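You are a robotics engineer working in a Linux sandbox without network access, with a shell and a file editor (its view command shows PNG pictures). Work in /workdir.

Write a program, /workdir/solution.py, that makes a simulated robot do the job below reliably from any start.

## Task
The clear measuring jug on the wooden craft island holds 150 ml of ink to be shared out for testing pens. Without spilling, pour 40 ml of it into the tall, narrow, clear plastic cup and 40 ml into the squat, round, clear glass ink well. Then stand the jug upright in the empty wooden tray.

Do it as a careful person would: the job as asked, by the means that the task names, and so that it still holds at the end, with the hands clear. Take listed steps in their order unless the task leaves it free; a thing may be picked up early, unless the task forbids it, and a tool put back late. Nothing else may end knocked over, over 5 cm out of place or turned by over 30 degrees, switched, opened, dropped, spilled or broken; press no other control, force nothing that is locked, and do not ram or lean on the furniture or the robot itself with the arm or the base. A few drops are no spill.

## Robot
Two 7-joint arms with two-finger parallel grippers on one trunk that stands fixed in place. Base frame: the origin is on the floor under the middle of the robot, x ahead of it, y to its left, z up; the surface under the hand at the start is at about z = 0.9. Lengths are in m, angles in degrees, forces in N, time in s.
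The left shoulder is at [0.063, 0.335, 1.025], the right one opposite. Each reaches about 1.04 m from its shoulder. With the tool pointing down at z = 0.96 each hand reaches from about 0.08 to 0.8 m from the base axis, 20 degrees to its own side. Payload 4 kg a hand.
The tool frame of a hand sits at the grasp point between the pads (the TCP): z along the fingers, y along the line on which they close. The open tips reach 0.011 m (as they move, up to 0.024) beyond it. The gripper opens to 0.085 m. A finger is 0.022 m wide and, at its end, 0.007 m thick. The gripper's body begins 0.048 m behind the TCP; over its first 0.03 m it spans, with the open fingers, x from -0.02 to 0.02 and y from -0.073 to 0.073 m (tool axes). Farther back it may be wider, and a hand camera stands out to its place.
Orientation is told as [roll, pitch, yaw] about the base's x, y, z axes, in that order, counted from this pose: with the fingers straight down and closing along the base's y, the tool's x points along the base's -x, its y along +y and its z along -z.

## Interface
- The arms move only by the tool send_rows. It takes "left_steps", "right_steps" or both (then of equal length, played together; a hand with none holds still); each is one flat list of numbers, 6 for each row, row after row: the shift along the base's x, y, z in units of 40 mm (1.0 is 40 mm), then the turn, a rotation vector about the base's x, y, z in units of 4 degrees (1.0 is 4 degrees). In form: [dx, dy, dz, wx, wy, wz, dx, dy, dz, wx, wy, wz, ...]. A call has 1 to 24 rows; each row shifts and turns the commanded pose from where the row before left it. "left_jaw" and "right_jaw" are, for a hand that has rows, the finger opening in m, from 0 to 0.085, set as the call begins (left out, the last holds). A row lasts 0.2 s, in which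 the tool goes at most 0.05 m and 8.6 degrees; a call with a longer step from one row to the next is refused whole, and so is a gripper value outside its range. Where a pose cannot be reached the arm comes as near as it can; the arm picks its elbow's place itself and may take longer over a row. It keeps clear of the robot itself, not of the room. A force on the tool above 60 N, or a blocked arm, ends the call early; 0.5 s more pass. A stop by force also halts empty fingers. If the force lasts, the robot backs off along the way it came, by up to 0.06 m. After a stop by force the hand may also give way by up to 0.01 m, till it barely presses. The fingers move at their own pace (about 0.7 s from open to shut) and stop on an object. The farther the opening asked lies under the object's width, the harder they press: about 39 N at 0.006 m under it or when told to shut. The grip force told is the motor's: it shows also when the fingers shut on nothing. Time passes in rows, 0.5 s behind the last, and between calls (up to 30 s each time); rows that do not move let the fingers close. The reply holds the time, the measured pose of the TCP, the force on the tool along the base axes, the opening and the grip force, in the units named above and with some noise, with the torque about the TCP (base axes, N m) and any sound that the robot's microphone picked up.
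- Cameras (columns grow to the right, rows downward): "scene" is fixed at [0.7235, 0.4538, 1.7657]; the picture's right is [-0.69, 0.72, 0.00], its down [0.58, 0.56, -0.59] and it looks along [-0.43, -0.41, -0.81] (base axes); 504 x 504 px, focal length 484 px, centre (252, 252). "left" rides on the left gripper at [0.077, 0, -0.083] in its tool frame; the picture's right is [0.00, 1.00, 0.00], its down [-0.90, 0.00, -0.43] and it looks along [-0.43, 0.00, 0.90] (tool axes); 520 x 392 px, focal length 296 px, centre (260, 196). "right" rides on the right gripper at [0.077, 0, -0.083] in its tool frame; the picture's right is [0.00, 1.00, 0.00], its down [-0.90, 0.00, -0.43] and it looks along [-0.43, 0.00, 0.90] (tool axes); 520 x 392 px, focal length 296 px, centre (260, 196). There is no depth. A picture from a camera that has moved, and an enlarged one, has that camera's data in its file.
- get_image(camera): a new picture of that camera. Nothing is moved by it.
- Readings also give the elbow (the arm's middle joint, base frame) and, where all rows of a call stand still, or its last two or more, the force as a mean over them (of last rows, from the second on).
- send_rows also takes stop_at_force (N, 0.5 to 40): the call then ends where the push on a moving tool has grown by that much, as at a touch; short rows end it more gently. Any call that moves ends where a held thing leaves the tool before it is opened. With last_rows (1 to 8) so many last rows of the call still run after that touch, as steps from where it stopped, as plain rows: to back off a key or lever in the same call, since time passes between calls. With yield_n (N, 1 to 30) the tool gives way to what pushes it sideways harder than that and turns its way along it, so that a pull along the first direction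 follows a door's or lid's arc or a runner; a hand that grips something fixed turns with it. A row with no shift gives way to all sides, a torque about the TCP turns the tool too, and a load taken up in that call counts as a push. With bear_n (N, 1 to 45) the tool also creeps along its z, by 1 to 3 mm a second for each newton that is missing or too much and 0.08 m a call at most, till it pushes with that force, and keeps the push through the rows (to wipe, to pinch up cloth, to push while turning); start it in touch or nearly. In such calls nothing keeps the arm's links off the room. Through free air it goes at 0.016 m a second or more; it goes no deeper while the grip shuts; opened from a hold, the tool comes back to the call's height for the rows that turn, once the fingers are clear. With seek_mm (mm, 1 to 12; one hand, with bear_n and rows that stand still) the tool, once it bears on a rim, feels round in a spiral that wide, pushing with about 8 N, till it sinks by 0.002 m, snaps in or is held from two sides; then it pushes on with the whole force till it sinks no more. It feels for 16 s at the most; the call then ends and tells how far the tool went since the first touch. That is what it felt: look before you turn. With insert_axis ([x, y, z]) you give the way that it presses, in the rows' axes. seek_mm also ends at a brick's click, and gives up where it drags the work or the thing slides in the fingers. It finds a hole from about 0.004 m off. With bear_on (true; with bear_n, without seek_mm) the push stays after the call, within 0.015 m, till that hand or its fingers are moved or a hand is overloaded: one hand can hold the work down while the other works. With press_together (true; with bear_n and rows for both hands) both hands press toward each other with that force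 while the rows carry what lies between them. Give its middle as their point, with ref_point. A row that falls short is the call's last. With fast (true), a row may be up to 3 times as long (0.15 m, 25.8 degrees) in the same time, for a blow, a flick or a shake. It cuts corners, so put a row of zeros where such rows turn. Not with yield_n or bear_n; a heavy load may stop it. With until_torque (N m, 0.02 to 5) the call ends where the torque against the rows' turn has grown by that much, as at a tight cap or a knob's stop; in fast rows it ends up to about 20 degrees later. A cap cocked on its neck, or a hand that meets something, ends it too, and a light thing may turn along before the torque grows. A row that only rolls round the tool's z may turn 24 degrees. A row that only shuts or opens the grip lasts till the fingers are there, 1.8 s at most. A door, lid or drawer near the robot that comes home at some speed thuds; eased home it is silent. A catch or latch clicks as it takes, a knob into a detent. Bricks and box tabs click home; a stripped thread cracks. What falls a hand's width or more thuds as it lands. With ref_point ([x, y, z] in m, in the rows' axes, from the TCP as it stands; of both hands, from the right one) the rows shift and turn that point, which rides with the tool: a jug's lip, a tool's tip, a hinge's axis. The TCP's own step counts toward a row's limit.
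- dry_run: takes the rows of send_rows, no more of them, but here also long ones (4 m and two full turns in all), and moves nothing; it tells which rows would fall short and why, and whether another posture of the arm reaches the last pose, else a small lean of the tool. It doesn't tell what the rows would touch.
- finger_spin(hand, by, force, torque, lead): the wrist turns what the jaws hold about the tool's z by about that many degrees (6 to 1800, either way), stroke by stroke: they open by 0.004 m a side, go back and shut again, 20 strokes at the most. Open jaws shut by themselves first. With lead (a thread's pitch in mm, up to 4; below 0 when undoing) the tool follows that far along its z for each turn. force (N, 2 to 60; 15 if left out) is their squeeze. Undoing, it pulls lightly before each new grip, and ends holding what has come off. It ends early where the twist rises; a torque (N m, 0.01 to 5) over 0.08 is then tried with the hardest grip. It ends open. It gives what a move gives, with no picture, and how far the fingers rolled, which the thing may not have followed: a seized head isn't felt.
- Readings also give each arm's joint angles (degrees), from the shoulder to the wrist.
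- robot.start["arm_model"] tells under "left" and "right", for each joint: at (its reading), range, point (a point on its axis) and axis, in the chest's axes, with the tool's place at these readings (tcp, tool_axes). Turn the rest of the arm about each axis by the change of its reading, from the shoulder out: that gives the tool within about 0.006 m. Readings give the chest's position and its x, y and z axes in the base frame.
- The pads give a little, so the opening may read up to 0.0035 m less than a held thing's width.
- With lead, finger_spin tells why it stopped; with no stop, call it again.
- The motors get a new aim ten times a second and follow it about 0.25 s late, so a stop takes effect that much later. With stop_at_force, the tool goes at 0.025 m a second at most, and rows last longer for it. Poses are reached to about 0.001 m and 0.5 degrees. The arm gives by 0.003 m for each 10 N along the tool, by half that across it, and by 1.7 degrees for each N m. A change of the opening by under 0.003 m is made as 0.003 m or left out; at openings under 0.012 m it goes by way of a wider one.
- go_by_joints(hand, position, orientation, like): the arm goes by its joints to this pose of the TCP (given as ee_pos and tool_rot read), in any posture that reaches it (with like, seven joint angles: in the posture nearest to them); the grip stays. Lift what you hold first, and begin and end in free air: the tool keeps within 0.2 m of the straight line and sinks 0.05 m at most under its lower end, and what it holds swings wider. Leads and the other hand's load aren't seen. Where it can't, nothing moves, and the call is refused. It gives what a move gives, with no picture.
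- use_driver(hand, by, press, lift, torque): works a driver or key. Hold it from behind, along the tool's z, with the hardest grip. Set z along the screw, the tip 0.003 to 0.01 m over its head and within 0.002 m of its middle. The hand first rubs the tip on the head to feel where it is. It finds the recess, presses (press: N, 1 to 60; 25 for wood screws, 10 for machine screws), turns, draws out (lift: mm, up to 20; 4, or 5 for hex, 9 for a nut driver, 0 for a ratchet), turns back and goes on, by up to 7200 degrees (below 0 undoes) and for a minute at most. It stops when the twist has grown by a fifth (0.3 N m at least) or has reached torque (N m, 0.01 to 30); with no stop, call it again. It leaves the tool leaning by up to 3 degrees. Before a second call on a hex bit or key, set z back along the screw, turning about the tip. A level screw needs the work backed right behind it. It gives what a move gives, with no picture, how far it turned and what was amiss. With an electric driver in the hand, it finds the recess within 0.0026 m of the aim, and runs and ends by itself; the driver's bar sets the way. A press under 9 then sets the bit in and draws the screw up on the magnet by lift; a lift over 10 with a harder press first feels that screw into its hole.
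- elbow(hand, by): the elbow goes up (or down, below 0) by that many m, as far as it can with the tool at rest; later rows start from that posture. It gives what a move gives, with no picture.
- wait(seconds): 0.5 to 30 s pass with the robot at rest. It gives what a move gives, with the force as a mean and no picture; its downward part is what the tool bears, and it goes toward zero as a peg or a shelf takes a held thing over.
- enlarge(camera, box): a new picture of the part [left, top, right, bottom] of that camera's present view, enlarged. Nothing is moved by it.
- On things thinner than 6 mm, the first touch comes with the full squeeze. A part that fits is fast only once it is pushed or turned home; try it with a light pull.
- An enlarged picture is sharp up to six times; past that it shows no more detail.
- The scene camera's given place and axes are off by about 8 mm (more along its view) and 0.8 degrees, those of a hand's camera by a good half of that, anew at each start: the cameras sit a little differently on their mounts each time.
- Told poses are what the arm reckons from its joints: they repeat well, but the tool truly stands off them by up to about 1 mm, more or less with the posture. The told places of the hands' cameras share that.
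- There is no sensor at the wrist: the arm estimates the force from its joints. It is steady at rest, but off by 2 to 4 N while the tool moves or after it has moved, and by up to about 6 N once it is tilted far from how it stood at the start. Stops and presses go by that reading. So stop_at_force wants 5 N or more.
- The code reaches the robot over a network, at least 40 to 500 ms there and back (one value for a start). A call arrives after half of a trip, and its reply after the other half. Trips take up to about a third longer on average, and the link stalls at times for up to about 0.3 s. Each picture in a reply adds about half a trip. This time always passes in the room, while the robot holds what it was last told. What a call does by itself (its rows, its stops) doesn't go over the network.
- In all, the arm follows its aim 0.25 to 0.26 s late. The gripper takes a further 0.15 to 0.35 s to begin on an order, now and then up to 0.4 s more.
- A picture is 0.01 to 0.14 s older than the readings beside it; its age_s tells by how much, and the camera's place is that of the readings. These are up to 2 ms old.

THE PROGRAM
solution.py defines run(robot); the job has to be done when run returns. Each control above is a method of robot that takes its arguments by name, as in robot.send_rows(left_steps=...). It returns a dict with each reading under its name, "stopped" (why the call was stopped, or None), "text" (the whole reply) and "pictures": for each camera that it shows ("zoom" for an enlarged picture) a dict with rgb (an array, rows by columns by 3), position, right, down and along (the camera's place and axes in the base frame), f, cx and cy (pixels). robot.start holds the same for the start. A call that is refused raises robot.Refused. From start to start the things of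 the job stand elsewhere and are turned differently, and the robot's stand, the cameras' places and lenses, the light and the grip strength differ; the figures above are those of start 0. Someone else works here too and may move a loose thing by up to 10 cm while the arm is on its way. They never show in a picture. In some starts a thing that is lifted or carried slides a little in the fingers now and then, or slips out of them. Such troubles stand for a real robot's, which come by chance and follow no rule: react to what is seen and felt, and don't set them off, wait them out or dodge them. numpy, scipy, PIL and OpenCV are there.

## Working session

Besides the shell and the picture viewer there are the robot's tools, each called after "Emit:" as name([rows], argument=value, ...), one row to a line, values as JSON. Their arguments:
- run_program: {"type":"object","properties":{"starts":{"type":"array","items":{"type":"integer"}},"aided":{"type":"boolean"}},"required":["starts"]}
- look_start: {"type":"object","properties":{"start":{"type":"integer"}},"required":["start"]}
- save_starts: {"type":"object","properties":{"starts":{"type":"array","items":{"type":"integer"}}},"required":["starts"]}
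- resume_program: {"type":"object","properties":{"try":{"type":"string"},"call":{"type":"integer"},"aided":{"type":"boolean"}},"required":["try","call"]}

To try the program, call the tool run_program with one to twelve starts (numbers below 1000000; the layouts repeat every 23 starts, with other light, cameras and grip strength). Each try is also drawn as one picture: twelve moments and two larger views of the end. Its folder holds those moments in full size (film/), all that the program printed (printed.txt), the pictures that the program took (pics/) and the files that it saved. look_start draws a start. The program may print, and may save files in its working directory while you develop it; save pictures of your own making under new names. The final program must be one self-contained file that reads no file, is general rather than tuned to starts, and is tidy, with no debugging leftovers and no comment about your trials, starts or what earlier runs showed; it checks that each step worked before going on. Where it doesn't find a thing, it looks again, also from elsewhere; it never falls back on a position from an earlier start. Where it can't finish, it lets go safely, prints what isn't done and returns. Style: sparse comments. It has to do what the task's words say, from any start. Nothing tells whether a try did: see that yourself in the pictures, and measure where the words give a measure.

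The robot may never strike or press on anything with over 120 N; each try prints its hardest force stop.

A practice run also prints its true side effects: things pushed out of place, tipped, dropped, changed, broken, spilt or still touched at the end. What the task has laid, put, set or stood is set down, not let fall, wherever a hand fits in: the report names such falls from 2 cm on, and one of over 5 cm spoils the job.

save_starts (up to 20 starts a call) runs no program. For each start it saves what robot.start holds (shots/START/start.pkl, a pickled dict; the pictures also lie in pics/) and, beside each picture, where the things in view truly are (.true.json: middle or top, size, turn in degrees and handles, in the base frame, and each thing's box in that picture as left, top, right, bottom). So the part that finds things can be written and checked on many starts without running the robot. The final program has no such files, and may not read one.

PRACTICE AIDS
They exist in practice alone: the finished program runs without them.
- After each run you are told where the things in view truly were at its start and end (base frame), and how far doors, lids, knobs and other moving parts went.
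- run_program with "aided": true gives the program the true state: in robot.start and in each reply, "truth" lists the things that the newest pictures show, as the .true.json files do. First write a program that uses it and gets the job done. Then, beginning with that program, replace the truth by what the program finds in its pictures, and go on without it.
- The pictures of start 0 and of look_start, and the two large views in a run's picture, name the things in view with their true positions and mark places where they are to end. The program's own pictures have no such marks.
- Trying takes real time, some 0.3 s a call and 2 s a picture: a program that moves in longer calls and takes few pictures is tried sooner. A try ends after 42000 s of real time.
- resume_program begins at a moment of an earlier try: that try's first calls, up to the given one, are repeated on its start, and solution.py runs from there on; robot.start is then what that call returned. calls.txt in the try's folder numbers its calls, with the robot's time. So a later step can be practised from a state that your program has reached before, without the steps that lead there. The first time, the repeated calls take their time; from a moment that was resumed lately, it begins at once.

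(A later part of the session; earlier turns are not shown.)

```bash
cd /workdir && cat src/a_geom.py src/b_*.py
```

```text
"""Share ink from a jug between a pen cup and an ink well, then stand the jug in the tray.

One hand carries the jug by its handle; the other hand's camera reads the ink level.
Lengths are in m, angles in radians unless a name says otherwise, amounts in ml.
"""
from contextlib import suppress
from itertools import islice

import cv2
import numpy as np
from scipy import ndimage
from scipy.optimize import least_squares
from scipy.spatial.transform import Rotation

rad = np.radians
FULL, SHARE = 150.0, 40.0
TABLE = 0.9
UP = np.array([0.0, 0.0, 1.0])
TOOL_ZERO = np.diag([-1.0, 1.0, -1.0])
CAMERA_AT = np.array([0.077, 0.0, -0.083])
CAMERA_AXES = np.array([[0, 1, 0], [-0.9029, 0, -0.4299], [-0.4299, 0, 0.9029]]).T

# Jug frame: origin under the middle of its floor, x toward the handle.
LIP = np.array([-0.072, 0.0, 0.141])
BAR, BAR_SLANT = np.array([0.0954, 0.0, 0.106]), rad(1.9)  # where the handle is taken, just under its bend


class Failed(Exception):
    """A step of the job could not be done."""


def unit(v):
    return v / np.linalg.norm(v, axis=-1, keepdims=True)


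def wrap(angle):
    return (angle + np.pi) % (2 * np.pi) - np.pi


def heading(angle):
    angle = np.asarray(angle, float)
    return np.stack([np.cos(angle), np.sin(angle), 0 * angle], -1)


def spin(axis, angle):
    """Rotation matrices about one unit axis for any array of angles."""
    k = np.cross(np.eye(3), axis)
    angle = np.asarray(angle, float)[..., None, None]
    return np.eye(3) + np.sin(angle) * k + (1 - np.cos(angle)) * (k @ k)


def turn_of(R):
    return Rotation.from_matrix(R).as_rotvec()


def apply(R, v):
    return (R @ np.asarray(v)[..., None])[..., 0]


def transpose(R):
    return np.swapaxes(R, -1, -2)


def eased(n):
    t = np.arange(1, n + 1) / n
    return t * t * (3 - 2 * t)


def jug_axes(yaw, tilt):
    return spin(UP, yaw) @ spin([0, -1, 0], tilt)


# ---------------------------------------------------------------- arms

HAND_BALLS = np.array([
    [0, .048, 0, .014], [0, -.048, 0, .014], [0, .055, -.04, .02], [0, -.055, -.04, .02],
    [0, .05, -.07, .025], [0, -.05, -.07, .025], [0, 0, -.085, .04], [0, 0, -.125, .045],
    [0, 0, -.17, .048], [0, 0, -.22, .048], [0, 0, -.27, .05], [0, 0, -.31, .058],
    [.083, 0, -.097, .033], [.055, .025, -.16, .03], [.055, -.025, -.16, .03]])
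ARM_RADII = np.r_[HAND_BALLS[:, 3], np.full(10, 0.06)]


class Arm:
    """Kinematics of one arm; every method takes whole batches of postures."""

    def __init__(self, start, hand):
        model = start["arm_model"][hand]
        chest = np.array(start["chest position"])
        self.rest = rad(model["at"])
        self.low, self.high = rad(model["range"]).T
        self.low[3] = rad(12)  # a straight elbow is as bad as a limit
        self.points = np.array(model["point"]) + chest
        self.axes = unit(np.array(model["axis"]))
        self.tcp = np.array(model["tcp"]) + chest
        self.tool = Rotation.from_matrix(np.array(model["tool_axes"]).T).as_matrix()

    def forward(self, q):
        R, t = np.eye(3), np.zeros(q.shape[:-1] + (3,))
        points, axes = [], []
        for i in range(7):
            points.append(R @ self.points[i] + t)
            R = R @ spin(self.axes[i], q[..., i] - self.rest[i])
            axes.append(R @ self.axes[i])
            t = points[-1] - R @ self.points[i]
        return R @ self.tcp + t, R @ self.tool, np.stack(points, -2), np.stack(axes, -2)

    def solve(self, q, p, R, rounds):
        """Least joint motion toward the poses, as the arm's own controller moves."""
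        for k in range(rounds + 1):
            at, axes_now, points, axes = self.forward(q)
            error = np.c_[p - at, 0.3 * turn_of(R @ transpose(axes_now))]
            miss = np.linalg.norm(error, axis=1)
            if k == rounds:
                return q, miss
            error *= np.minimum(1, 0.15 / (miss + 1e-9))[:, None]
            J = np.concatenate([np.cross(axes, at[:, None] - points), 0.3 * axes], 2)
            step = apply(J, np.linalg.solve(transpose(J) @ J + 2e-4 * np.eye(6), error[..., None])[..., 0])
            q = np.clip(q + step / np.maximum(1, np.abs(step).max(1) / 0.4)[:, None], self.low, self.high)

    def slack(self, q):
        return np.minimum(q - self.low, self.high - q).min(-1)

    def postures(self, p, R, also=None):
        """Elbow-up postures for the poses: (index of the pose, posture)."""
        side = self.axes[0, 2]
        wrist = p - 0.31 * R[:, :, 2] - self.points[1]
        seeds = []
        for swivel in (-0.7, 0, 0.7):
            for roll, bend in ((0, 1.2), (0, -1.2), (1.6, 1.0), (-1.6, 1.0), (1.6, -1.0), (-1.6, -1.0)):
                for twist in (-1.7, 1.7):
                    seed = np.tile([0, 0.5, swivel, 1.3, roll, bend, twist], (len(p), 1))
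                    seed[:, 0] = side * np.arctan2(wrist[:, 1], wrist[:, 0]) + 0.7 * swivel
                    seeds.append(seed)
        if also is not None:
            seeds.append(np.tile(also, (len(p), 1)))
        which = np.tile(np.arange(len(p)), len(seeds))
        q, miss = self.solve(np.concatenate(seeds), p[which], R[which], 22)
        good = (miss < 5e-4) & (self.forward(q)[2][:, 3, 2] > 1.15)
        which, q = which[good], q[good]
        first = np.unique(np.c_[which, np.round(q / 0.6)], axis=0, return_index=True)[1]
        return which[first], q[first]

    def balls(self, q):
        """Middles of the balls (ARM_RADII) that cover the arm."""
        p, R, points, _ = self.forward(q)
        hand = p[..., None, :] + HAND_BALLS[:, :3] @ transpose(R)
        share = np.linspace(0, 1, 6)[:5, None]
        links = [points[..., a, None, :] * (1 - share) + points[..., b, None, :] * share
                 for a, b in ((1, 3), (3, 5))]
        return np.concatenate([hand] + links, -2)


def post_gap(points, posts):
    """Distance of the points from the nearest upright post (x, y, radius, top)."""
    x, y, z = np.moveaxis(points, -1, 0)
    gap = np.ones(x.shape)
    for px, py, radius, top in posts:
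        gap = np.minimum(gap, np.hypot(np.maximum(np.hypot(x - px, y - py) - radius, 0), np.maximum(z - top, 0)))
    return gap


def room_gap(balls, posts):
    """Least gap between an arm and the table, the robot's mast or the posts."""
    gap = np.minimum(balls[..., 2] - TABLE, post_gap(balls, [(0, 0, 0.05, 2.0), *posts]))
    return (gap - ARM_RADII).min(-1)


def ball_gap(a, a_radii, b, b_radii):
    square = (a * a).sum(-1)[..., None] + (b * b).sum(-1) - 2 * a @ b.T
    return (np.sqrt(np.maximum(square, 0)) - a_radii[:, None] - b_radii).min((-1, -2))
```

```bash
cd /workdir && cat src/c_plan.py src/d_robot.py
```

```text
# ---------------------------------------------------------------- planning
# A jug state is [x, y, z, yaw, tilt], with x, y, z the place of its lip.

READY_TILT = rad(50)
CARRY_HEIGHT = 0.11
BACK_OFF, RISE = 0.065, 0.08  # the hand leaves the handle backward and then upward, and comes to it the same way
LEANS = rad([0, 12, 24])
CARRY_STYLES = np.array([[0, 0], [0.31, 0], [0.31, 0.12], [0.31, -0.15]])
LIFT = np.eye(5)[2]
RING = heading(np.arange(12) * np.pi / 6)
JUG_SKIN = np.concatenate([RING * (0.05 + 0.066 * z) + UP * z for z in np.linspace(0, 0.145, 5)]
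                          + [[LIP, [0.1, 0, 0.03], [0.1, 0, 0.08]]])
JUG_BALLS = np.array([[0, 0, 0.03], [0, 0, 0.075], [0, 0, 0.12]])
JUG_RADII = np.array([0.06, 0.06, 0.07])


class Hold:
    """The tool's pose in the jug's frame (one, or a batch)."""

    def __init__(self, p, R):
        self.p, self.R = p, R

    def __getitem__(self, index):
        return Hold(self.p[index], self.R[index])

    def tool(self, state):
        axes = jug_axes(state[..., 3], state[..., 4])
        return state[..., :3] + apply(axes, self.p - LIP), axes @ self.R

    def ways_out(self, state):
        """The states that stand for the empty hand, backed off and then risen."""
        back = state.copy()
        back[..., :3] -= BACK_OFF * self.tool(state)[1][..., 2]
        return np.stack([back, back + RISE * LIFT], -2)


def handle_holds(lean):
    """From either side, one finger through the handle, so that the jug hangs on it; lean points the fingers down."""
    level = np.array([[0, 1, 0], [0, 0, 1], [1, 0, 0]]) @ spin([0, 1, 0], -lean)
    R = spin([0, 1, 0], BAR_SLANT) @ spin(UP, [0, np.pi]) @ level
    return Hold(BAR - 0.005 * R[..., 2], R)


def jug_points(state, points):
    return state[..., None, :3] + (points - LIP) @ transpose(jug_axes(state[..., 3], state[..., 4]))


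def standing(foot, yaw):
    yaw = np.asarray(yaw, float)[..., None]
    return np.concatenate([foot + apply(jug_axes(yaw[..., 0], 0), LIP), yaw, 0 * yaw], -1)


def pouring(vessel, yaw, tilt):
    """The lip just over the vessel's mouth, no lower than the jug's foot allows."""
    yaw, tilt = np.broadcast_arrays(np.asarray(yaw, float), np.asarray(tilt, float))
    lip = vessel.place + vessel.set_back * heading(yaw)
    foot = 0.010 + LIP[2] * np.cos(tilt) - 0.022 * np.sin(tilt)
    lip[..., 2] = TABLE + np.maximum(foot, vessel.height + vessel.lip_gap + 0.06 * np.maximum(rad(64) - tilt, 0))
    return np.concatenate([lip, yaw[..., None], tilt[..., None]], -1)


def smooth(x):
    x = np.clip(x, 0, 1)
    return x * x * (3 - 2 * x)


def raised(states, height):
    """The states lifted until the whole jug is that high above the table."""
    lowest = jug_points(states, JUG_SKIN[:12])[..., 2].min(-1)
    return states + np.maximum(TABLE + height - lowest, 0)[..., None] * LIFT


def carry(arm, hold, a, b, hover, style, count):
    """Paths (batch, step, state) from a up and over to above b.

    A style tells how far behind the TCP the point lies that goes straight, and how far it bows toward the shoulder."""
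    behind, bow = style.T[:, :, None]

    def pivot(state):
        p, R = hold.tool(state)
        return p - behind * R[..., 2]

    share = np.linspace(0, 1, count + 1)[1:, None, None]
    top_a, top_b, over = raised(a, CARRY_HEIGHT), raised(b, hover), smooth((share - 0.15) / 0.85)
    path = raised(top_a * (1 - over) + top_b * over - LIFT, (CARRY_HEIGHT + (hover - CARRY_HEIGHT) * smooth(1.6 * over - 0.6))[..., 0])
    goal = pivot(top_a) * (1 - over) + pivot(top_b) * over
    goal += bow * 4 * over * (1 - over) * unit((arm.points[1] - goal) * [1, 1, 0])
    path[..., :2] += (goal - pivot(path))[..., :2]
    return np.swapaxes(path + (a - top_a) * (1 - smooth(share / 0.25)), 0, 1)


def jug_gap(states, posts):
    return post_gap(jug_points(states, JUG_SKIN), posts).min(-1)


def strain(arm, q, posts):
    """Above 0 near a joint limit or an obstacle; above 1 too near."""
    return np.maximum((rad(16) - arm.slack(q)) / rad(11), (0.035 - room_gap(arm.balls(q), posts)) / 0.025)


def follow(arm, q, hold, path, posts):
    """Run jug paths through the arm; gives the postures (batch, step, joint) and the worst strain."""
    postures, worst = [], np.zeros(len(q))
    for k in range(path.shape[1]):
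        before = q
        q, miss = arm.solve(q, *hold.tool(path[:, k]), 3)
        worst = np.maximum.reduce([worst, strain(arm, q, posts), miss / 0.002 - 0.3,
                                   np.abs(q - before).max(1) / 0.6 - 0.5])
        postures.append(q)
    return np.stack(postures, 1), worst


class Leg:
    """One carry: its start posture and hold, its path and postures, and how many goals lie open from it."""

    def __init__(self, q, hold, start, end, style, path, postures):
        self.q, self.hold, self.start, self.end, self.style = q, hold, start, end, style
        self.path, self.postures = path, postures
        self.reach, self.cost = 0, np.inf


def plan(arm, q, hold, state, goals, posts):
    """Beam search through the goals from a batch of starts; gives the first legs, the best first."""
    legs, origin, cost = [], None, np.maximum(strain(arm, q, posts), 0) * 2
    for depth, goal in enumerate(goals):
        turns = rad(np.arange(-240, 241, 20 if depth else 10))
        i, turn, style = (g.ravel() for g in np.meshgrid(range(len(q)), turns, range(len(CARRY_STYLES))))
        visit, fault = goal.visit(arm, state[i, 3] + turn, posts)
        p, R = hold[i].tool(visit[:, 0])
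        keep = (fault < 1) & (np.linalg.norm(p - 0.31 * R[..., 2] - arm.points[1], axis=1) < 0.735)
        if not keep.any():
            break
        i, turn, style, visit, fault = i[keep], turn[keep], CARRY_STYLES[style[keep]], visit[keep], fault[keep]
        path = carry(arm, hold[i], state[i], visit[:, 0], goal.hover, style, 16)
        fault = np.maximum(fault, (0.02 - jug_gap(path[:, 3:], posts).min(1)) / 0.006)
        path = np.concatenate([path, visit] + [hold[i].ways_out(visit[:, 0])] * (visit.shape[1] == 1), 1)
        postures, worst = follow(arm, q[i], hold[i], path, posts)
        worst = np.maximum(worst, fault)
        total = cost[i] + 2 * worst + 0.25 * np.abs(turn) + np.abs(style) @ [0.1, 1]
        order = np.argsort(total)
        order = order[worst[order] < 1]
        kind = np.c_[np.round(visit[:, 0, 3] / 0.3), np.round(postures[:, -1, 6] / 1.5), np.round(postures[:, -1, 4] / 2), np.sign(hold[i].R[:, 1, 2])]
        best = order[np.sort(np.unique(kind[order], axis=0, return_index=True)[1])][:28]
        if not len(best):
            break
        if depth == 0:
            legs = [Leg(q[i[k]], hold[i[k]], state[i[k]], visit[k, 0], style[k], path[k], postures[k]) for k in best]
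        origin = origin[i[best]] if depth else np.arange(len(best))
        q, hold, state, cost = postures[best, -1], hold[i[best]], visit[best, -1], total[best]
        for k, c in reversed(list(zip(origin, cost))):
            legs[k].reach, legs[k].cost = depth + 1, c
    return sorted(legs, key=lambda leg: (-leg.reach, leg.cost))


def plan_grasp(arm, foot, yaw, lean, goals, posts):
    start, holds = standing(foot, yaw), handle_holds(lean)
    which, q = arm.postures(*holds.tool(start))
    if not len(q):
        return []
    holds, starts = holds[which], np.tile(start, (len(q), 1))
    worst = follow(arm, q, holds, holds.ways_out(starts), posts)[1]
    keep = np.flatnonzero((worst < 1) & (strain(arm, q, posts) < 1))
    return plan(arm, q[keep], holds[keep], starts[keep], goals, posts) if len(keep) else []
# ---------------------------------------------------------------- moving

OTHER = {"left": "right", "right": "left"}
SIDE = {"left": 1, "right": -1}


def camera_pose(eye, target, down):
    """Tool poses that put the hand's camera at eye, aimed at target."""
    along = unit(target - eye)
    right = unit(np.cross(down, along))
    R = np.stack([right, np.cross(along, right), along], -1) @ CAMERA_AXES.T
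    return eye - R @ CAMERA_AT, R


class Body:
    """The robot, with the bookkeeping that its calls need."""

    def __init__(self, robot):
        self.robot = robot
        self.state = robot.start
        self.arms = {hand: Arm(robot.start, hand) for hand in OTHER}
        self.aim = {hand: self.pose(hand) for hand in OTHER}
        self.loads = {}  # hand: the balls that cover what it holds, in the tool's frame
        self.trails = {hand: [] for hand in OTHER}  # the postures that each arm has swung through
        self.random = np.random.default_rng(0)

    def pose(self, hand):
        turn = Rotation.from_euler("xyz", self.state[hand + "_tool_rot"], degrees=True)
        return np.array(self.state[hand + "_ee_pos"]), turn.as_matrix() @ TOOL_ZERO

    def joints(self, hand):
        return rad(self.state[hand + "_joint angles"])

    def solid(self, hand, q=None):
        """Middles and radii of the balls that cover an arm and its load, now or in the given postures."""
        q = self.joints(hand) if q is None else q
        balls, radii = self.arms[hand].balls(q), ARM_RADII
        if hand in self.loads:
            p, R, _, _ = self.arms[hand].forward(q)
            balls = np.concatenate([balls, p[..., None, :] + self.loads[hand] @ transpose(R)], -2)
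            radii = np.r_[radii, JUG_RADII]
        return balls.reshape(-1, 3), np.resize(radii, balls.size // 3)

    def rows(self, hand, poses, **options):
        """One row for each pose; gives the reason if the motion was stopped."""
        steps, (p0, R0) = [], self.aim[hand]
        for p, R in poses:
            steps.append(np.r_[(p - p0) / 0.04, turn_of(R @ R0.T) / rad(4)])
            p0, R0 = p, R
        for k in range(0, len(steps), 24):
            self.state = self.robot.send_rows(**{hand + "_steps": np.ravel(steps[k:k + 24]).tolist()}, **options)
            if self.state["stopped"] or "out of reach" in self.state["text"]:
                self.aim[hand] = self.pose(hand)
                return self.state["stopped"] or "out of reach"
        self.aim[hand] = (p0, R0)
        return None

    def line(self, hand, p, R=None, step=0.02, **options):
        p0, R0 = self.aim[hand]
        turn = np.zeros(3) if R is None else turn_of(R @ R0.T)
        count = int(1.5 * max(np.linalg.norm(p - p0) / step, np.linalg.norm(turn) / rad(7))) + 1
        return self.rows(hand, [(p0 + (p - p0) * t, Rotation.from_rotvec(turn * t).as_matrix() @ R0)
                                for t in eased(count)], **options)

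    def jaw(self, hand, opening):
        self.rows(hand, [self.aim[hand]], **{hand + "_jaw": opening})
        return self.state[hand + "_grip_width"]

    def gap(self, hand, q, posts):
        balls = self.arms[hand].balls(q)
        return np.minimum(room_gap(balls, posts),
                          ball_gap(balls, ARM_RADII, *self.solid(OTHER[hand])) - 0.02)

    def route(self, hand, goal, posts):
        """Postures that lead to goal, straight or by one stop, clear of everything; None if there are none."""
        arm, now = self.arms[hand], self.joints(hand)
        need = min(0.03, self.gap(hand, np.array([now, goal]), posts).min() - 0.003)

        def clear(a, b):
            count = int(np.abs(b - a).max() / 0.1) + 2
            return self.gap(hand, np.linspace(a, b, count), posts).min(0) > need

        if clear(now, goal):
            return [goal]
        share = self.random.uniform(0.1, 0.9, (90, 1))
        stops = now + (goal - now) * share + self.random.normal(size=(90, 7)) * [.4, .3, .3, .3, .4, .4, 0] - [0, .2, 0, 0, 0, 0, 0]
        stops = np.clip(stops, arm.low + 0.15, arm.high - 0.15)
        stops = stops[clear(np.tile(now, (90, 1)), stops) & clear(stops, np.tile(goal, (90, 1)))]
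        if not len(stops):
            return None
        return [stops[np.argmin(np.abs(stops - now).max(1) + np.abs(stops - goal).max(1))], goal]

    def swing(self, hand, goal, posts):
        """Go to a posture by the joints; tells whether the arm got there."""
        for q in self.route(hand, goal, posts) or []:
            p, R, _, _ = self.arms[hand].forward(q)
            angles = Rotation.from_matrix(R @ TOOL_ZERO).as_euler("xyz", degrees=True)
            self.trails[hand].append(self.joints(hand))
            try:
                self.state = self.robot.go_by_joints(hand=hand, position=p.tolist(), orientation=angles.tolist(),
                                                     like=np.degrees(q).tolist())
            except self.robot.Refused:
                return False
            self.aim[hand] = self.pose(hand) if self.state["stopped"] else (p, R)
            if self.state["stopped"]:
                return False
        return np.linalg.norm(self.pose(hand)[0] - self.arms[hand].forward(goal)[0]) < 0.005

    def reach(self, hand, p, R, cost, posts, avoid):
        """Swing to the cheapest of the poses that can be reached clear of the posts and of avoid."""
        arm = self.arms[hand]
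        which, q = arm.postures(p, R, also=self.joints(hand))
        good = (self.gap(hand, q, posts) > 0.02) & (arm.slack(q) > rad(4))
        order = np.argsort(cost[which] + 0.3 * np.abs(q - self.joints(hand)).max(1))
        free = (k for k in order[good[order]] if avoid is None or ball_gap(arm.balls(q[k]), ARM_RADII, *avoid) > 0.03)
        return any(self.swing(hand, q[k], posts) for k in islice(free, 10))

    def aim_camera(self, hand, target, bearings, heights, ranges, posts, avoid=None):
        """Put the hand's camera where it looks at target; earlier choices in each list are preferred."""
        choices = bearings, heights, ranges, rad([0, 50, -50])
        ranks = np.array(np.meshgrid(*[range(len(c)) for c in choices])).reshape(4, -1)
        bearing, height, distance, roll = (np.asarray(c)[r][:, None] for c, r in zip(choices, ranks))
        level = heading(bearing[:, 0])
        eye = target + distance * (level * np.cos(height) + UP * np.sin(height))
        down = (UP * np.cos(height) - level * np.sin(height)) * np.cos(roll) + np.cross(UP, level) * np.sin(roll)
        return self.reach(hand, *camera_pose(eye, target, down), [0.12, 0.4, 0.3, 0.3] @ ranks, posts, avoid)

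    def stow(self, hand, posts, avoid=None):
        """Hold the hand high, on its own side; if the way there is barred, go back the way it came."""
        arm, trail = self.arms[hand], self.trails[hand]
        rests = np.array([[arm.axes[0, 2] * SIDE[hand] * bearing, lean, 0, 1.2, 0, 1.85, self.joints(hand)[6]]
                          for lean in (-0.05, -0.4) for bearing in rad([20, 45, 70])])
        if avoid is not None:
            gaps = np.minimum(ball_gap(arm.balls(rests), ARM_RADII, *avoid), 0.06)
            rests = rests[gaps > gaps.max() - 0.01]
        for back in [None] + trail[:-7:-1]:
            if (back is None or self.swing(hand, back, posts)) and any(self.swing(hand, q, posts) for q in rests[:3]):
                trail.clear()
                return
```

```bash
cd /workdir && cat src/e_view.py src/f_fit.py src/g_jug.py
```

```text
# ---------------------------------------------------------------- cameras

class View:
    """One picture from a hand's camera; mount is that camera's error, shared by all its pictures."""

    def __init__(self, picture, mount, shut=False):
        self.rgb, self.mount, self.shut = picture["rgb"], mount, shut
        self.f, self.centre = picture["f"], np.array([picture["cx"], picture["cy"]]) - 0.5
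        self.told_eye = np.array(picture["position"])
        self.told_axes = Rotation.from_matrix(np.c_[picture["right"], picture["down"], picture["along"]]).as_matrix()
        self.log = np.log(self.rgb.astype(np.float32) + 12)

    @property
    def eye(self):
        return self.told_eye + self.told_axes @ self.mount[:3]

    @property
    def axes(self):
        return self.told_axes @ cv2.Rodrigues(self.mount[3:])[0]

    def project(self, points):
        d = (points - self.eye) @ self.axes
        return self.centre + self.f * d[..., :2] / np.maximum(d[..., 2:], 0.01)

    def back(self, pixels, z):
        ray = np.concatenate([(pixels - self.centre) / self.f, np.ones_like(pixels[..., :1])], -1) @ self.axes.T
        return self.eye + ray * (z - self.eye[2]) / ray[..., 2:]

    def scale(self, point):
        """Pixels to the metre at a point."""
        return self.f / max((point - self.eye) @ self.axes[:, 2], 0.01)

    def shows(self, pixels, margin=2):
        """Whether the pixels are in the picture and clear of the fingers."""
        x, y = np.moveaxis((pixels - self.centre) / self.f, -1, 0)
        inside = (pixels > margin) & (pixels < np.array(self.rgb.shape[1::-1]) - 1 - margin)
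        clear = (np.abs(x) > 0.16) & (y < 0.23 + 0.6 * np.abs(x)) if self.shut else np.abs(x) < 0.27
        return inside.all(-1) & ((y < 0.11) | clear)


def sample(image, pixels):
    pixels = np.asarray(pixels, np.float32)
    flat = pixels.reshape(-1, pixels.shape[-2], 2)
    values = cv2.remap(image, flat, None, cv2.INTER_LINEAR, borderMode=cv2.BORDER_REPLICATE)
    return values.reshape(pixels.shape[:-1] + image.shape[2:])


def blur(image, sigma):
    return cv2.GaussianBlur(image, (0, 0), sigma)


def grid(xs, ys, z=TABLE):
    return np.stack(np.broadcast_arrays(xs[:, None], ys[None, :], z), -1)


def grain_matches(a, b, search):
    """Cells of one flattened picture of the table and the cells of another that show the same grain."""
    (image_a, seen_a), (image_b, seen_b) = a, b
    half, pairs = 15, []
    reach = half + search
    for i, j in np.argwhere((seen_a & seen_b)[::16, ::16]) * 16:
        if min(i, j, image_a.shape[0] - 1 - i, image_a.shape[1] - 1 - j) < reach:
            continue
        score = cv2.matchTemplate(image_b[i - reach:i + reach + 1, j - reach:j + reach + 1],
                                  image_a[i - half:i + half + 1, j - half:j + half + 1], cv2.TM_CCOEFF_NORMED)
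        _, best, _, (x, y) = cv2.minMaxLoc(score)
        if best < 0.75 or not (0 < x < 2 * search and 0 < y < 2 * search):
            continue
        c = score[y - 1:y + 2, x - 1:x + 2]
        mixed = (c[2, 2] + c[0, 0] - c[2, 0] - c[0, 2]) / 4
        curve = np.array([[c[2, 1] + c[0, 1] - 2 * best, mixed], [mixed, c[1, 2] + c[1, 0] - 2 * best]])
        if np.linalg.eigvalsh(curve)[1] < -0.01:
            nudge = -np.linalg.solve(curve, [c[2, 1] - c[0, 1], c[1, 2] - c[1, 0]]) / 2
            pairs.append([[i, j], np.array([i + y, j + x]) - search + np.clip(nudge, -1, 1)])
    return np.array(pairs, float)


def calibrate(views, mounts):
    """Correct the mounts until all views agree on the table's grain; gives the disagreement left."""
    cell, corner = 0.0015, np.array([0.2, -0.55])
    table = grid(corner[0] + cell * np.arange(440), corner[1] + cell * np.arange(760))
    spread = np.tile([0.004, 0.004, 0.008, 0.008, 0.008, 0.008], len(mounts))

    def flatten(view):
        pixels, grey = view.project(table), view.log.mean(2)
        flat = sample(grey, pixels)
        seen = view.shows(pixels) & (flat > np.log(55)) & (unit(view.eye - table)[..., 2] > 0.4)
        return blur(flat, 0.9) - blur(flat, 4), ndimage.minimum_filter(seen, 33)

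    def misfit(x):
        for mount, values in zip(mounts, (x * spread).reshape(-1, 6)):
            mount[:] = values
        gaps = [(a.back(in_a, TABLE) - b.back(in_b, TABLE))[:, :2].ravel() for a, b, in_a, in_b in matches]
        return np.concatenate(gaps + [x * 0.0005]) / 0.0005

    for search in (16, 5, 3):
        flats, matches = [flatten(view) for view in views], []
        for i, a in enumerate(views):
            for j, b in enumerate(views[:i]):
                pairs = grain_matches(flats[i], flats[j], search)
                if len(pairs) > 3:
                    points = np.dstack([corner + cell * pairs, np.full(pairs.shape[:2], TABLE)])
                    matches.append((a, b, a.project(points[:, 0]), b.project(points[:, 1])))
        if sum(len(match[2]) for match in matches) < 60:
            return np.inf
        fit = least_squares(misfit, np.concatenate(mounts) / spread, loss="soft_l1" if search > 5 else "cauchy")
        left = np.median(np.abs(misfit(fit.x))) * 0.0005
    return left


# ---------------------------------------------------------------- fitting shapes to pictures
# A cue turns colour profiles (place on the outline, outward step, log RGB) into evidence of at most 1.

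TINT = np.float32([-0.78, 1.0, -0.25])  # cancels the grain; clear things come out higher than wood


def inkiness(log):
    """About 0.3 on the ink, 0 on grey and blue, below 0 on wood."""
    return (log[..., 0] + log[..., 2]) / 2 - log[..., 1]


def slope(profiles, order=1):
    along = ndimage.uniform_filter1d(profiles, 3, axis=0)
    return ndimage.gaussian_filter1d(along, 2, axis=1, order=order) * 5 ** order


def soft(x, scale):
    return x / (np.abs(x) + scale)


def tint_cue(profiles):
    tint, shade = -slope(profiles @ TINT), -slope(profiles[..., 0])
    return soft(tint, 0.025) * np.exp(-(tint / 0.17) ** 2 - ((shade + 0.12) / 0.3) ** 2)


def veil_cue(profiles):
    """Like tint_cue, but before a dark ground a clear wall shows as a light veil."""
    shade = profiles.mean(-1)
    dark = np.clip((4.25 - ndimage.uniform_filter1d(shade, 9, axis=1)) / 0.3, 0, 1)
    return tint_cue(profiles) * (1 - dark) + dark * soft(-slope(shade), 0.15)


def ink_cue(profiles):
    glint = np.clip((profiles.min(-1) - 4.9) / 0.3, 0, 1)
    inky = np.clip(inkiness(profiles), -0.2, 0.3) - 0.15 * profiles[..., 1]
    return soft(-slope(inky * (1 - glint) - 0.45 * glint), 0.2)


def red_cue(profiles):
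    return soft(-slope(inkiness(profiles), 2), 0.15)


def band_cue(profiles):
    return soft(-slope(profiles.mean(-1), 2), 0.3)


def line_cue(profiles):
    strength = soft(np.abs(slope(profiles.mean(-1), 2)), 0.15)
    strength = ndimage.gaussian_filter1d(strength, 1.5, axis=1)
    return 2 * (strength - ndimage.uniform_filter1d(strength, 25, axis=1))


def trace(view, corners, lines):
    """Places along a shape's lines, or along its outline if it has none: (from, to, share, outward)."""
    pixels = view.project(corners)
    if lines is None:
        hull = cv2.convexHull(pixels.astype(np.float32), returnPoints=False)[:, 0]
        lines = np.c_[hull, np.roll(hull, -1)]
    span = pixels[lines[:, 1]] - pixels[lines[:, 0]]
    length = np.linalg.norm(span, axis=1) + 1e-9
    ends = np.cumsum(length)
    at = np.linspace(0, ends[-1], int(np.clip(ends[-1] / 2, 8, 200)), endpoint=False)
    k = np.searchsorted(ends, at, side="right")
    share = (1 - (ends[k] - at) / length[k])[:, None]
    return lines[k, 0], lines[k, 1], share, span[k, ::-1] * [1, -1] / length[k, None]


def evidence(view, part, values, spread, fineness):
    """A cue's strength across a part's outline, and how far each value shifts that outline."""
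    shape, lines, cue = part
    corners = shape(values)
    a, b, share, outward = trace(view, corners, lines)

    def places(corners):
        pixels = view.project(corners)
        return pixels[a] * (1 - share) + pixels[b] * share

    here = places(corners)
    step = max(0.5, fineness * view.scale(corners.mean(0)) / 2)
    shifts = np.stack([((places(shape(values + 0.05 * nudge)) - here) * outward).sum(1) / (0.05 * step)
                       for nudge in np.diag(spread)], 1)
    reach = int(min(3 * np.linalg.norm(shifts, axis=1).max(), 70)) + 14
    pixels = here[:, None] + outward[:, None] * step * np.arange(-reach, reach + 1)[:, None]
    strength = cue(sample(view.log, pixels)) * view.shows(pixels)
    seen = view.shows(here) & ((corners[a] - view.eye) @ view.axes[:, 2] > 0.03)
    return strength[seen], shifts[seen], max(seen.mean(), min(seen.sum() / 80, 1)) * (seen.sum() > 5)


def fit(parts, views, guess, spread, finenesses, prior=0.0, start=None):
    """The values near guess at which the parts (shape, lines, cue) match the views best, and the match."""
    random = np.random.default_rng(0)
    guess, spread = np.asarray(guess, float), np.asarray(spread, float)
    values, width, match = guess if start is None else start, spread, 0.0
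    for fineness in finenesses:
        found = [evidence(view, part[:3], values, width, fineness) for view in views for part in parts if len(part) < 4 or view in part[3]]
        found = [item for item in found if item[2] > 0.25]
        if not found:
            return guess, 0.0
        middle, cover = np.zeros(len(guess)), np.eye(len(guess))
        for _ in range(6 + len(guess)):
            tries = np.vstack([middle, random.multivariate_normal(middle, cover, 15 * len(guess) ** 2)])
            scores = 0
            for strength, shifts, weight in found:
                at = np.clip(tries @ shifts.T + strength.shape[1] // 2, 0, strength.shape[1] - 1.001)
                rows, low = np.arange(len(strength)), at.astype(int)
                scores = scores + weight * (strength[rows, low] * (low + 1 - at) + strength[rows, low + 1] * (at - low)).mean(1)
            scores = scores / (sum(item[2] for item in found) + 0.3 * len(parts))
            scores -= prior * (((values + tries * width - guess) / spread) ** 2).sum(1)
            best = tries[np.argsort(-scores)[:len(tries) // 10]]
            cover = 0.3 * cover + 0.7 * (best - middle).T @ (best - middle) / len(best)
            middle, match = best.mean(0), scores.max()
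        values, width = values + middle * width, width * 0.4
    return values, match


# ---------------------------------------------------------------- the jug and its ink

CIRCLE = heading(np.arange(48) * np.pi / 24)
SQUARE = np.array([[1, 1, 0], [-1, 1, 0], [-1, -1, 0], [1, -1, 0]], float)
AROUND = np.arange(72) * np.pi / 36
SPOUT = np.exp(-((AROUND - np.pi) / 0.294) ** 2)[:, None]
FLOOR, BORE, TAPER = 0.0035, 0.0474, 0.072
MARK_HEIGHTS = np.array([0.021, 0.037, 0.0524, 0.0674, 0.0815, 0.0954, 0.1086, 0.1215])
MARK_SPANS = np.tile([[247.5, 257.5], [247.5, 265]], (4, 1))  # degrees from the handle


def loop(count):
    return np.c_[np.arange(count), np.roll(np.arange(count), -1)]


def handle_piece(*sections):
    """Corners of an oval tube; a section is (x, z, slant, size)."""
    a, b, _ = CIRCLE[::3].T
    return np.vstack([[x, 0, z] + size * np.c_[0.0052 * a * np.cos(slant), 0.011 * b, 0.0052 * a * np.sin(slant)]
                      for x, z, slant, size in sections])


def on_wall(degrees, z):
    return heading(rad(degrees)) * (0.0512 + 0.0608 * z)[..., None] + UP * z[..., None]


JUG_LINES = [
    (heading(AROUND) * (0.0586 + 0.0124 * SPOUT) + UP * (0.1448 - 0.001 * SPOUT), loop(72), line_cue),
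    (handle_piece((0.093, 0.0305, 0, 0.5), (0.093, 0.0355, 0, 1), (0.0958, 0.118, 0, 1)), None, line_cue),
    (handle_piece((0.058, 0.1347, 1.57, 1), (0.079, 0.1347, 1.57, 1), (0.091, 0.13, 0.79, 1), (0.0958, 0.118, 0, 1)),
     None, line_cue),
    (on_wall(MARK_SPANS, MARK_HEIGHTS[:, None]).reshape(-1, 3), np.arange(16).reshape(8, 2), red_cue)]


def amount_under(tilt, level):
    """How much the tilted jug holds up to a level, counted from its origin."""
    z = np.linspace(FLOOR, 0.145, 142, endpoint=False) + 0.0005
    tilt, level, radius = np.asarray(tilt)[..., None], np.asarray(level)[..., None], BORE + TAPER * z
    c = np.clip((z * np.cos(tilt) - level) / (radius * np.maximum(np.sin(tilt), 0.01)), -1, 1)
    return 1000 * (radius ** 2 * (np.arccos(c) - c * np.sqrt(1 - c * c))).sum(-1)


def ink_in_jug(up, amount):
    """Corners of the ink in the jug's frame, in which up is the vertical."""
    slant, levels = max(np.hypot(up[0], up[1]), 1e-6), np.linspace(-0.05, 0.04, 46)
    level = np.interp(amount, amount_under(np.arcsin(slant), levels), levels)
    arc = np.linspace(-1, 1, 32) * np.arccos(np.clip((FLOOR * up[2] - level) / (slant * BORE), -1, 1))
    z = (level + slant * BORE * np.cos(arc)) / (up[2] - slant * TAPER * np.cos(arc))
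    z = np.r_[np.clip(z, FLOOR, 0.145), np.full(32, FLOOR)][:, None]
    return np.tile(heading(arc + np.arctan2(-up[1], -up[0])), (2, 1)) * (BORE + TAPER * z) + UP * z


def slid(grasp, values):
    """The hold after the jug has shifted and turned about the TCP."""
    back = Rotation.from_rotvec(-values[3:6]).as_matrix()
    return Hold(grasp.p - back @ values[:3], back @ grasp.R)


def measure_slide(views, grasp, tool, slide, amount):
    """How far the jug has slid since the grasp, from the holder's view and any other, and the match."""
    def shape(corners):
        def posed(values):
            hold = slid(grasp, values)
            axes = tool[1] @ hold.R.T
            inside = ink_in_jug(axes[2], values[6])[corners] if isinstance(corners, slice) else corners
            return tool[0] + (inside - hold.p) @ axes.T
        return posed

    rim, bar, yoke, marks = [(shape(corners), lines, cue) for corners, lines, cue in JUG_LINES]
    parts = [rim, rim, bar, yoke, (*marks, views[1:]), (shape(slice(32)), None, ink_cue), (shape(slice(64)), None, ink_cue)]
    guess, spread = np.r_[slide, amount], np.array([0.001, 0.004, 0.004, 0.04, 0.04, 0.03, 8])
    values = fit(parts, views, guess, spread, (0.004, 0.002, 0.001), 0.002)[0]
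    values, match = fit(parts, views, values, spread * 0.3, (0.001, 0.0006), 0.001)
    return values[:6], match


def swept(hold, other):
    """How far two holds differ, as the lip's shift or the tilt's change at the jug's length."""
    shift = np.linalg.norm((LIP - hold.p) @ hold.R - (LIP - other.p) @ other.R)
    return max(shift, 0.16 * abs(turn_of(hold.R @ other.R.T)[1]))


def dose_tilts(top):
    """The jug's tilt row by row: up to top, a moment there, and back."""
    return READY_TILT + (top - READY_TILT) * np.r_[eased(10), 1, 1, 1 - eased(7)]


class Doser:
    """Chooses how far to tip the jug, and learns from each dose how high the ink must stand over the lip to run."""

    tops = rad(np.arange(64, 83, 0.05))
    heads = np.arange(0.002, 0.015, 0.0001)

    def __init__(self):
        tilts = rad(np.arange(50, 84))
        rooms = amount_under(tilts, LIP[0] * np.sin(tilts) + LIP[2] * np.cos(tilts) + self.heads[:, None])
        swings = np.transpose([np.interp(np.arange(5, 16, 0.25), range(19), dose_tilts(top)) for top in self.tops])
        self.rooms = np.stack([np.interp(swings, tilts, room) for room in rooms], 1)
        self.belief = np.exp(-0.5 * ((self.heads - 0.0081) / 0.0007) ** 2)

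    def flows(self, amount):
        """What leaves the jug for each head and each top: the lip acts as a weir."""
        left = amount
        for room in self.rooms:
            left = left - 0.00038 * np.maximum(left - room, 0) ** 2
        return amount - left

    def doubt(self, spread):
        self.belief = ndimage.gaussian_filter1d(self.belief, spread / 0.0001, mode="constant")

    def choose(self, amount, missing):
        """The top tilt for the next dose; the last dose is kept small, as small ones come out truer."""
        share = np.cumsum(self.belief) / self.belief.sum()
        most, likely = self.flows(amount)[np.searchsorted(share, [0.1, 0.5])]
        wanted = missing if missing < 15 else min(missing - 9, 19)
        return self.tops[max(np.count_nonzero((most <= missing + 3) & (likely <= wanted)) - 1, 0)]

    def learn(self, amount, top, poured):
        flows = self.flows(amount)[:, np.searchsorted(self.tops, top)]
        self.belief = self.belief / self.belief.sum() * (1 + ((flows - poured) / 2) ** 2) ** -3
        self.doubt(0.0002)
```

```bash
cd /workdir && cat src/h_things.py
```

```text
# ---------------------------------------------------------------- finding the things

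CELL = 0.004
REGION = grid(np.arange(0.16, 0.82, CELL), np.arange(-0.54, 0.54, CELL))


def placed(points, values):
    return points @ spin(UP, values[2]).T + [values[0], values[1], TABLE]


def seen_from_all(views, look, heights):
    """The mean of look(view) over each upright line of REGION."""
    total, count = 0, 1.0
    for view in views:
        image = look(view).astype(np.float32)
        for height in heights:
            pixels = view.project(REGION + height * UP)
            shown = view.shows(pixels)
            total, count = total + sample(image, pixels) * shown, count + shown
    return (total / count).astype(np.float32)


def stands_out(score, inside, around):
    return cv2.filter2D(score, -1, (inside / inside.sum() - around / around.sum()).astype(np.float32))


def peaks(score, allowed, count):
    top = (score == ndimage.maximum_filter(score, 7)) & allowed & (score > 0)
    return REGION[top][np.argsort(-score[top])[:count], :2]


def clear_look(view):
    """High where a pixel is wood seen through something clear."""
    log = blur(view.log, 1.2)
    size = max(2, int(0.009 * view.f / (view.eye[2] - TABLE)))
    small = ndimage.median_filter(log[::size, ::size], (15, 15, 1))
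    change = log - cv2.resize(small, None, fx=size, fy=size)[:log.shape[0], :log.shape[1]]
    likely = (np.abs(change[..., 0] + 0.15) < 0.35) & (change @ TINT < 0.16) & (log[..., 0] > log[..., 2] + 0.1)
    return np.where(likely, np.clip(change @ TINT / 0.04, -0.5, 1), -0.2)


def inky_look(view):
    return np.clip((inkiness(blur(view.log, 1)) - 0.05) / 0.15, 0, 1)


def warmth(view):
    """About 1 on wood, 0 on white and grey, below 0 on blue."""
    rgb = cv2.medianBlur(view.rgb, 9) + np.float32(12)
    ratio = np.log(rgb[..., 0] / rgb[..., 2])
    return ratio / max(np.percentile(ratio, 70), 0.3)


def pale_look(view):
    warm = warmth(view)
    return (warm < 0.55) & (ndimage.minimum_filter(warm, 15) > -0.35) & (view.rgb.mean(2) > 60)


def clutter(views, known):
    """Posts over the pale things that stand up from the table."""
    tall = ndimage.binary_opening(seen_from_all(views, pale_look, [0.02, 0.05, 0.08]) > 0.55, iterations=4)
    tall &= (post_gap(REGION, known) > 0.025) & (REGION[..., 0] > 0.25)
    return [(x, y, 0.045, TABLE + 0.17) for x, y, _ in REGION[::8, ::8][tall[::8, ::8]]]


def plain_look(view):
    """High on wood that has no grain."""
    grey, log = view.log.mean(2), blur(view.log, 2)
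    rough = blur(np.abs(blur(grey, 1) - blur(grey, 3.5)), 2.5)
    return np.where(log[..., 0] - log[..., 2] > 0.2, np.clip(1.5 - rough / 0.008, -1, 1), -0.5)


class Thing:
    """Something on the table; values are its x, y and yaw, base is the height of what it stands on.

    A search must reach the match least, a check at close range the match sure;
    trust is the weight of such a check against what was known before."""

    values, base, doubts, trust = None, 0.0, 0, 0.5

    @property
    def place(self):
        return np.r_[self.values[:2], TABLE + self.base]

    def shapes(self, parts):
        return [(lambda values, corners=corners: placed(corners + self.base * UP, values), lines, cue)
                for corners, lines, cue in parts]

    def match(self, parts, views, guess, spread, finenesses, prior=0.0):
        return fit(self.shapes(parts), views, guess, spread, finenesses, prior)

    def best(self, parts, views, guesses, spread):
        found = [self.match(parts, views, guess, spread, (0.003, 0.0015)) for guess in guesses]
        if not found:
            return None, 0.0
        return self.match(parts, views, max(found, key=lambda item: item[1])[0], np.multiply(spread, 0.5), (0.0015, 0.0008))

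    def search(self, views, allowed):
        """The best place for the thing among the allowed cells of REGION, and its match."""
        return self.best(self.outline, views, self.guesses(views, allowed), self.spread)

    def check(self, views):
        return self.match(self.details, views, self.values, [0.002, 0.002, 0.06], (0.0012, 0.0006), 0.003)

    def crowding(self, states, posts):
        """Above 0 where the jug comes near any other thing; above 1 too near."""
        own = self.posts()
        return (0.035 - jug_gap(states, [post for post in posts if post not in own]).min(1)) / 0.025


class Jug(Thing):
    name, least, sure, trust, spread = "jug", 0.25, 0.1, 1.0, (0.005, 0.005, 0.01)
    details = JUG_LINES + [(corners, None, tint_cue) for corners, _, _ in JUG_LINES[1:3]]
    amount = FULL

    @property
    def outline(self):
        return [(ink_in_jug(UP, self.amount), None, ink_cue)]

    def guesses(self, views, allowed):
        distance = np.hypot(*np.mgrid[-18:19, -18:19]) * CELL
        score = stands_out(seen_from_all(views, inky_look, [0.015]), distance < 0.046, np.abs(distance - 0.064) < 0.008)
        return [[*place, 0] for place in peaks(score - 0.2, allowed, 3)]

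    def face(self, views):
        """The jug's values with the handle's true direction, and the match."""
        guesses = [[*self.values[:2], yaw] for yaw in rad(np.arange(0, 360, 15))]
        return self.best(self.details, views, guesses, (0.004, 0.004, 0.1))

    def posts(self):
        top = self.place[2] + 0.145
        return [(*self.place[:2], 0.072, top), (*placed(np.array([0.09, 0, 0]), self.values)[:2], 0.015, top)]


class Vessel(Thing):
    """Forms are the ways its ink may lie: (gap to the wall, height of the meniscus)."""

    sure, spread = 0.135, (0.005, 0.005, 0.4)
    lip_gap, hover = 0.0085, CARRY_HEIGHT

    def __init__(self):
        self.amount, self.doses, self.depth = 0.0, 0, 0.0
        self.barred = []  # the jug's yaws at which the pouring cannot be watched

    def guesses(self, views, allowed):
        if self.amount:
            score = seen_from_all(views, inky_look, [self.depth / 2])
        else:
            score = seen_from_all(views, clear_look, self.height * np.array([0.15, 0.5, 0.85]))
        return [[*place, yaw] for place in peaks(blur(score, 2.2) - blur(score, 9), allowed, 5) for yaw in self.yaws]

    def posts(self):
        return [(*self.place[:2], 0.03, TABLE + self.height)]

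    @property
    def outside(self):
        return np.vstack([self.section * self.foot, self.section * self.rim + self.height * UP])

    @property
    def outline(self):
        return [(self.ink(self.depth), None, ink_cue) if self.amount else (self.outside, None, veil_cue)]

    @property
    def details(self):
        outside, inside = self.outside, self.ink(self.height - self.floor)
        rim = (outside + inside)[len(self.section):] / 2
        return [(outside, None, veil_cue), (outside, None, line_cue), (rim, loop(len(rim)), line_cue), (inside, None, veil_cue)]

    def ink(self, depth, gap=0.0):
        return np.vstack([self.section * (self.bore + self.taper * z - gap) + UP * (self.floor + z) for z in (0, depth)])

    def read(self, view):
        """The ink's depth, the vessel's values, and how clearly the ink shows."""
        def ink(gap):
            return [(lambda values: placed(self.ink(values[3], gap), values), None, ink_cue)]

        parts, spread = ink(0) + ink(0.0012) + self.shapes(self.details[:3]), np.array([0.0015, 0.0015, 0.04, 0.003])
        found = [fit(parts, [view], [*self.values, depth], spread, (0.002, 0.001), prior=0.002)
                 for depth in np.arange(0.003, self.height - 0.008, 0.006)]
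        values = fit(parts, [view], max(found, key=lambda item: item[1])[0], spread / 2, (0.0008, 0.0005, 0.0003))[0]
        match = fit(ink(0), [view], values, spread / 3, (0.0015,), 0.01)[1]
        found = [(*fit(ink(gap), [view], values, spread / 4, (0.0006, 0.0004), 0.01), meniscus) for gap, meniscus in self.forms]
        values, _, meniscus = max(found, key=lambda item: item[1])
        return max(values[3] - meniscus, 0), values[:3], match

    def check(self, views):
        """Once there is ink to be seen, it tells the place, and its amount is read as well."""
        if self.doses:
            depth, values, match = self.read(views[0])
            if match > 0.17 and (depth > self.depth - 0.003 or self.doubts):
                self.depth, self.amount = depth, 1e6 * self.area * (self.bore + self.taper * depth / 2) ** 2 * depth
                return values, match
        return (self.values, 0.0) if self.amount else super().check(views)

    def visit(self, arm, yaw, posts):
        """The jug's states while it pours at each yaw, and how near they come to other things."""
        states = pouring(self, yaw[:, None], np.r_[READY_TILT, rad([62, 72, self.last_tilt]), READY_TILT])
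        barred = (np.abs(wrap(yaw[:, None] - self.barred)) < 0.45).any(1)
        return states, np.where(barred, 1, self.crowding(states, posts))


class Cup(Vessel):
    name, least, yaws = "cup", 0.24, (0, 0.8)
    height, foot, rim, set_back, last_tilt = 0.085, 0.0196, 0.0196, 0.0138, 76
    section, area, floor, bore, taper = SQUARE, 4, 0.003, 0.0173, 0
    forms = [(0, 0.0024), (0.0012, 0.0003)]


class Well(Vessel):
    name, least, yaws = "ink well", 0.3, (0,)
    height, foot, rim, set_back, last_tilt = 0.045, 0.026, 0.0296, 0.018, 80
    section, area, floor, bore, taper = CIRCLE, np.pi, 0.0035, 0.023, 0.085
    forms = [(0, 0.0017)]


class Tray(Thing):
    name, least, sure, spread = "tray", 0.3, 0.25, (0.007, 0.007, 0.06)
    hover, floor, half = 0.055, 0.011, np.array([0.13, 0.1, 0])
    outline = details = [(SQUARE * (half - [0.005, 0.005, 0]) + 0.034 * UP, loop(4), band_cue)]

    def guesses(self, views, allowed):
        plain, yaws, scores = seen_from_all(views, plain_look, [self.floor]), rad(np.arange(0, 180, 4)), []
        for yaw in yaws:
            cells = np.abs(grid(*[np.arange(-48, 49) * CELL] * 2, 0) @ spin(UP, yaw))
            out = (cells - self.half)[..., :2].max(-1)
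            scores.append(stands_out(plain, out < -0.022, np.abs(out - 0.008) < 0.02))
        scores = np.array(scores) * allowed
        k, i, j = np.unravel_index(scores.argmax(), scores.shape)
        return [[*REGION[i, j, :2], yaws[k]]] if scores.max() > 0.4 else []

    def posts(self):
        spots = grid(np.linspace(-0.1, 0.1, 5), np.linspace(-0.07, 0.07, 4), 0).reshape(-1, 3)
        return [(x, y, 0.04, TABLE + 0.035) for x, y, _ in placed(spots, self.values)]

    def visit(self, arm, yaw, posts):
        """The jug standing in the tray at each yaw: in the middle, or nearer the arm if that is far."""
        axes, home = spin(UP, self.values[2]), (arm.points[1] - self.place) * [1, 1, 0]
        want = axes.T @ unit(home) * max(np.linalg.norm(home) - 0.58, 0)
        handle, room = 0.09 * heading(yaw - self.values[2]), self.half + [-0.022, -0.022, 1]
        foot = np.clip(want - 0.25 * handle, -room - np.minimum(-0.053, handle - 0.015), room - np.maximum(0.053, handle + 0.015))
        states = standing(self.place + foot @ axes.T + self.floor * UP, yaw)[:, None]
        return states, self.crowding(states, posts)

    def holds(self, jug):
        return (np.abs((jug.place - self.place) @ spin(UP, self.values[2])) < self.half - [0.05, 0.05, -1]).all()


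class Spot(Thing):
    """A free place on the table where the jug can be put down and taken anew."""

    name, hover, floor = "free spot", 0.055, 0.0

    def __init__(self, place):
        self.values = np.r_[place[:2], 0]

    def posts(self):
        return []

    def visit(self, arm, yaw, posts):
        states = standing(self.place, yaw)[:, None]
        return states, self.crowding(states, posts)
```

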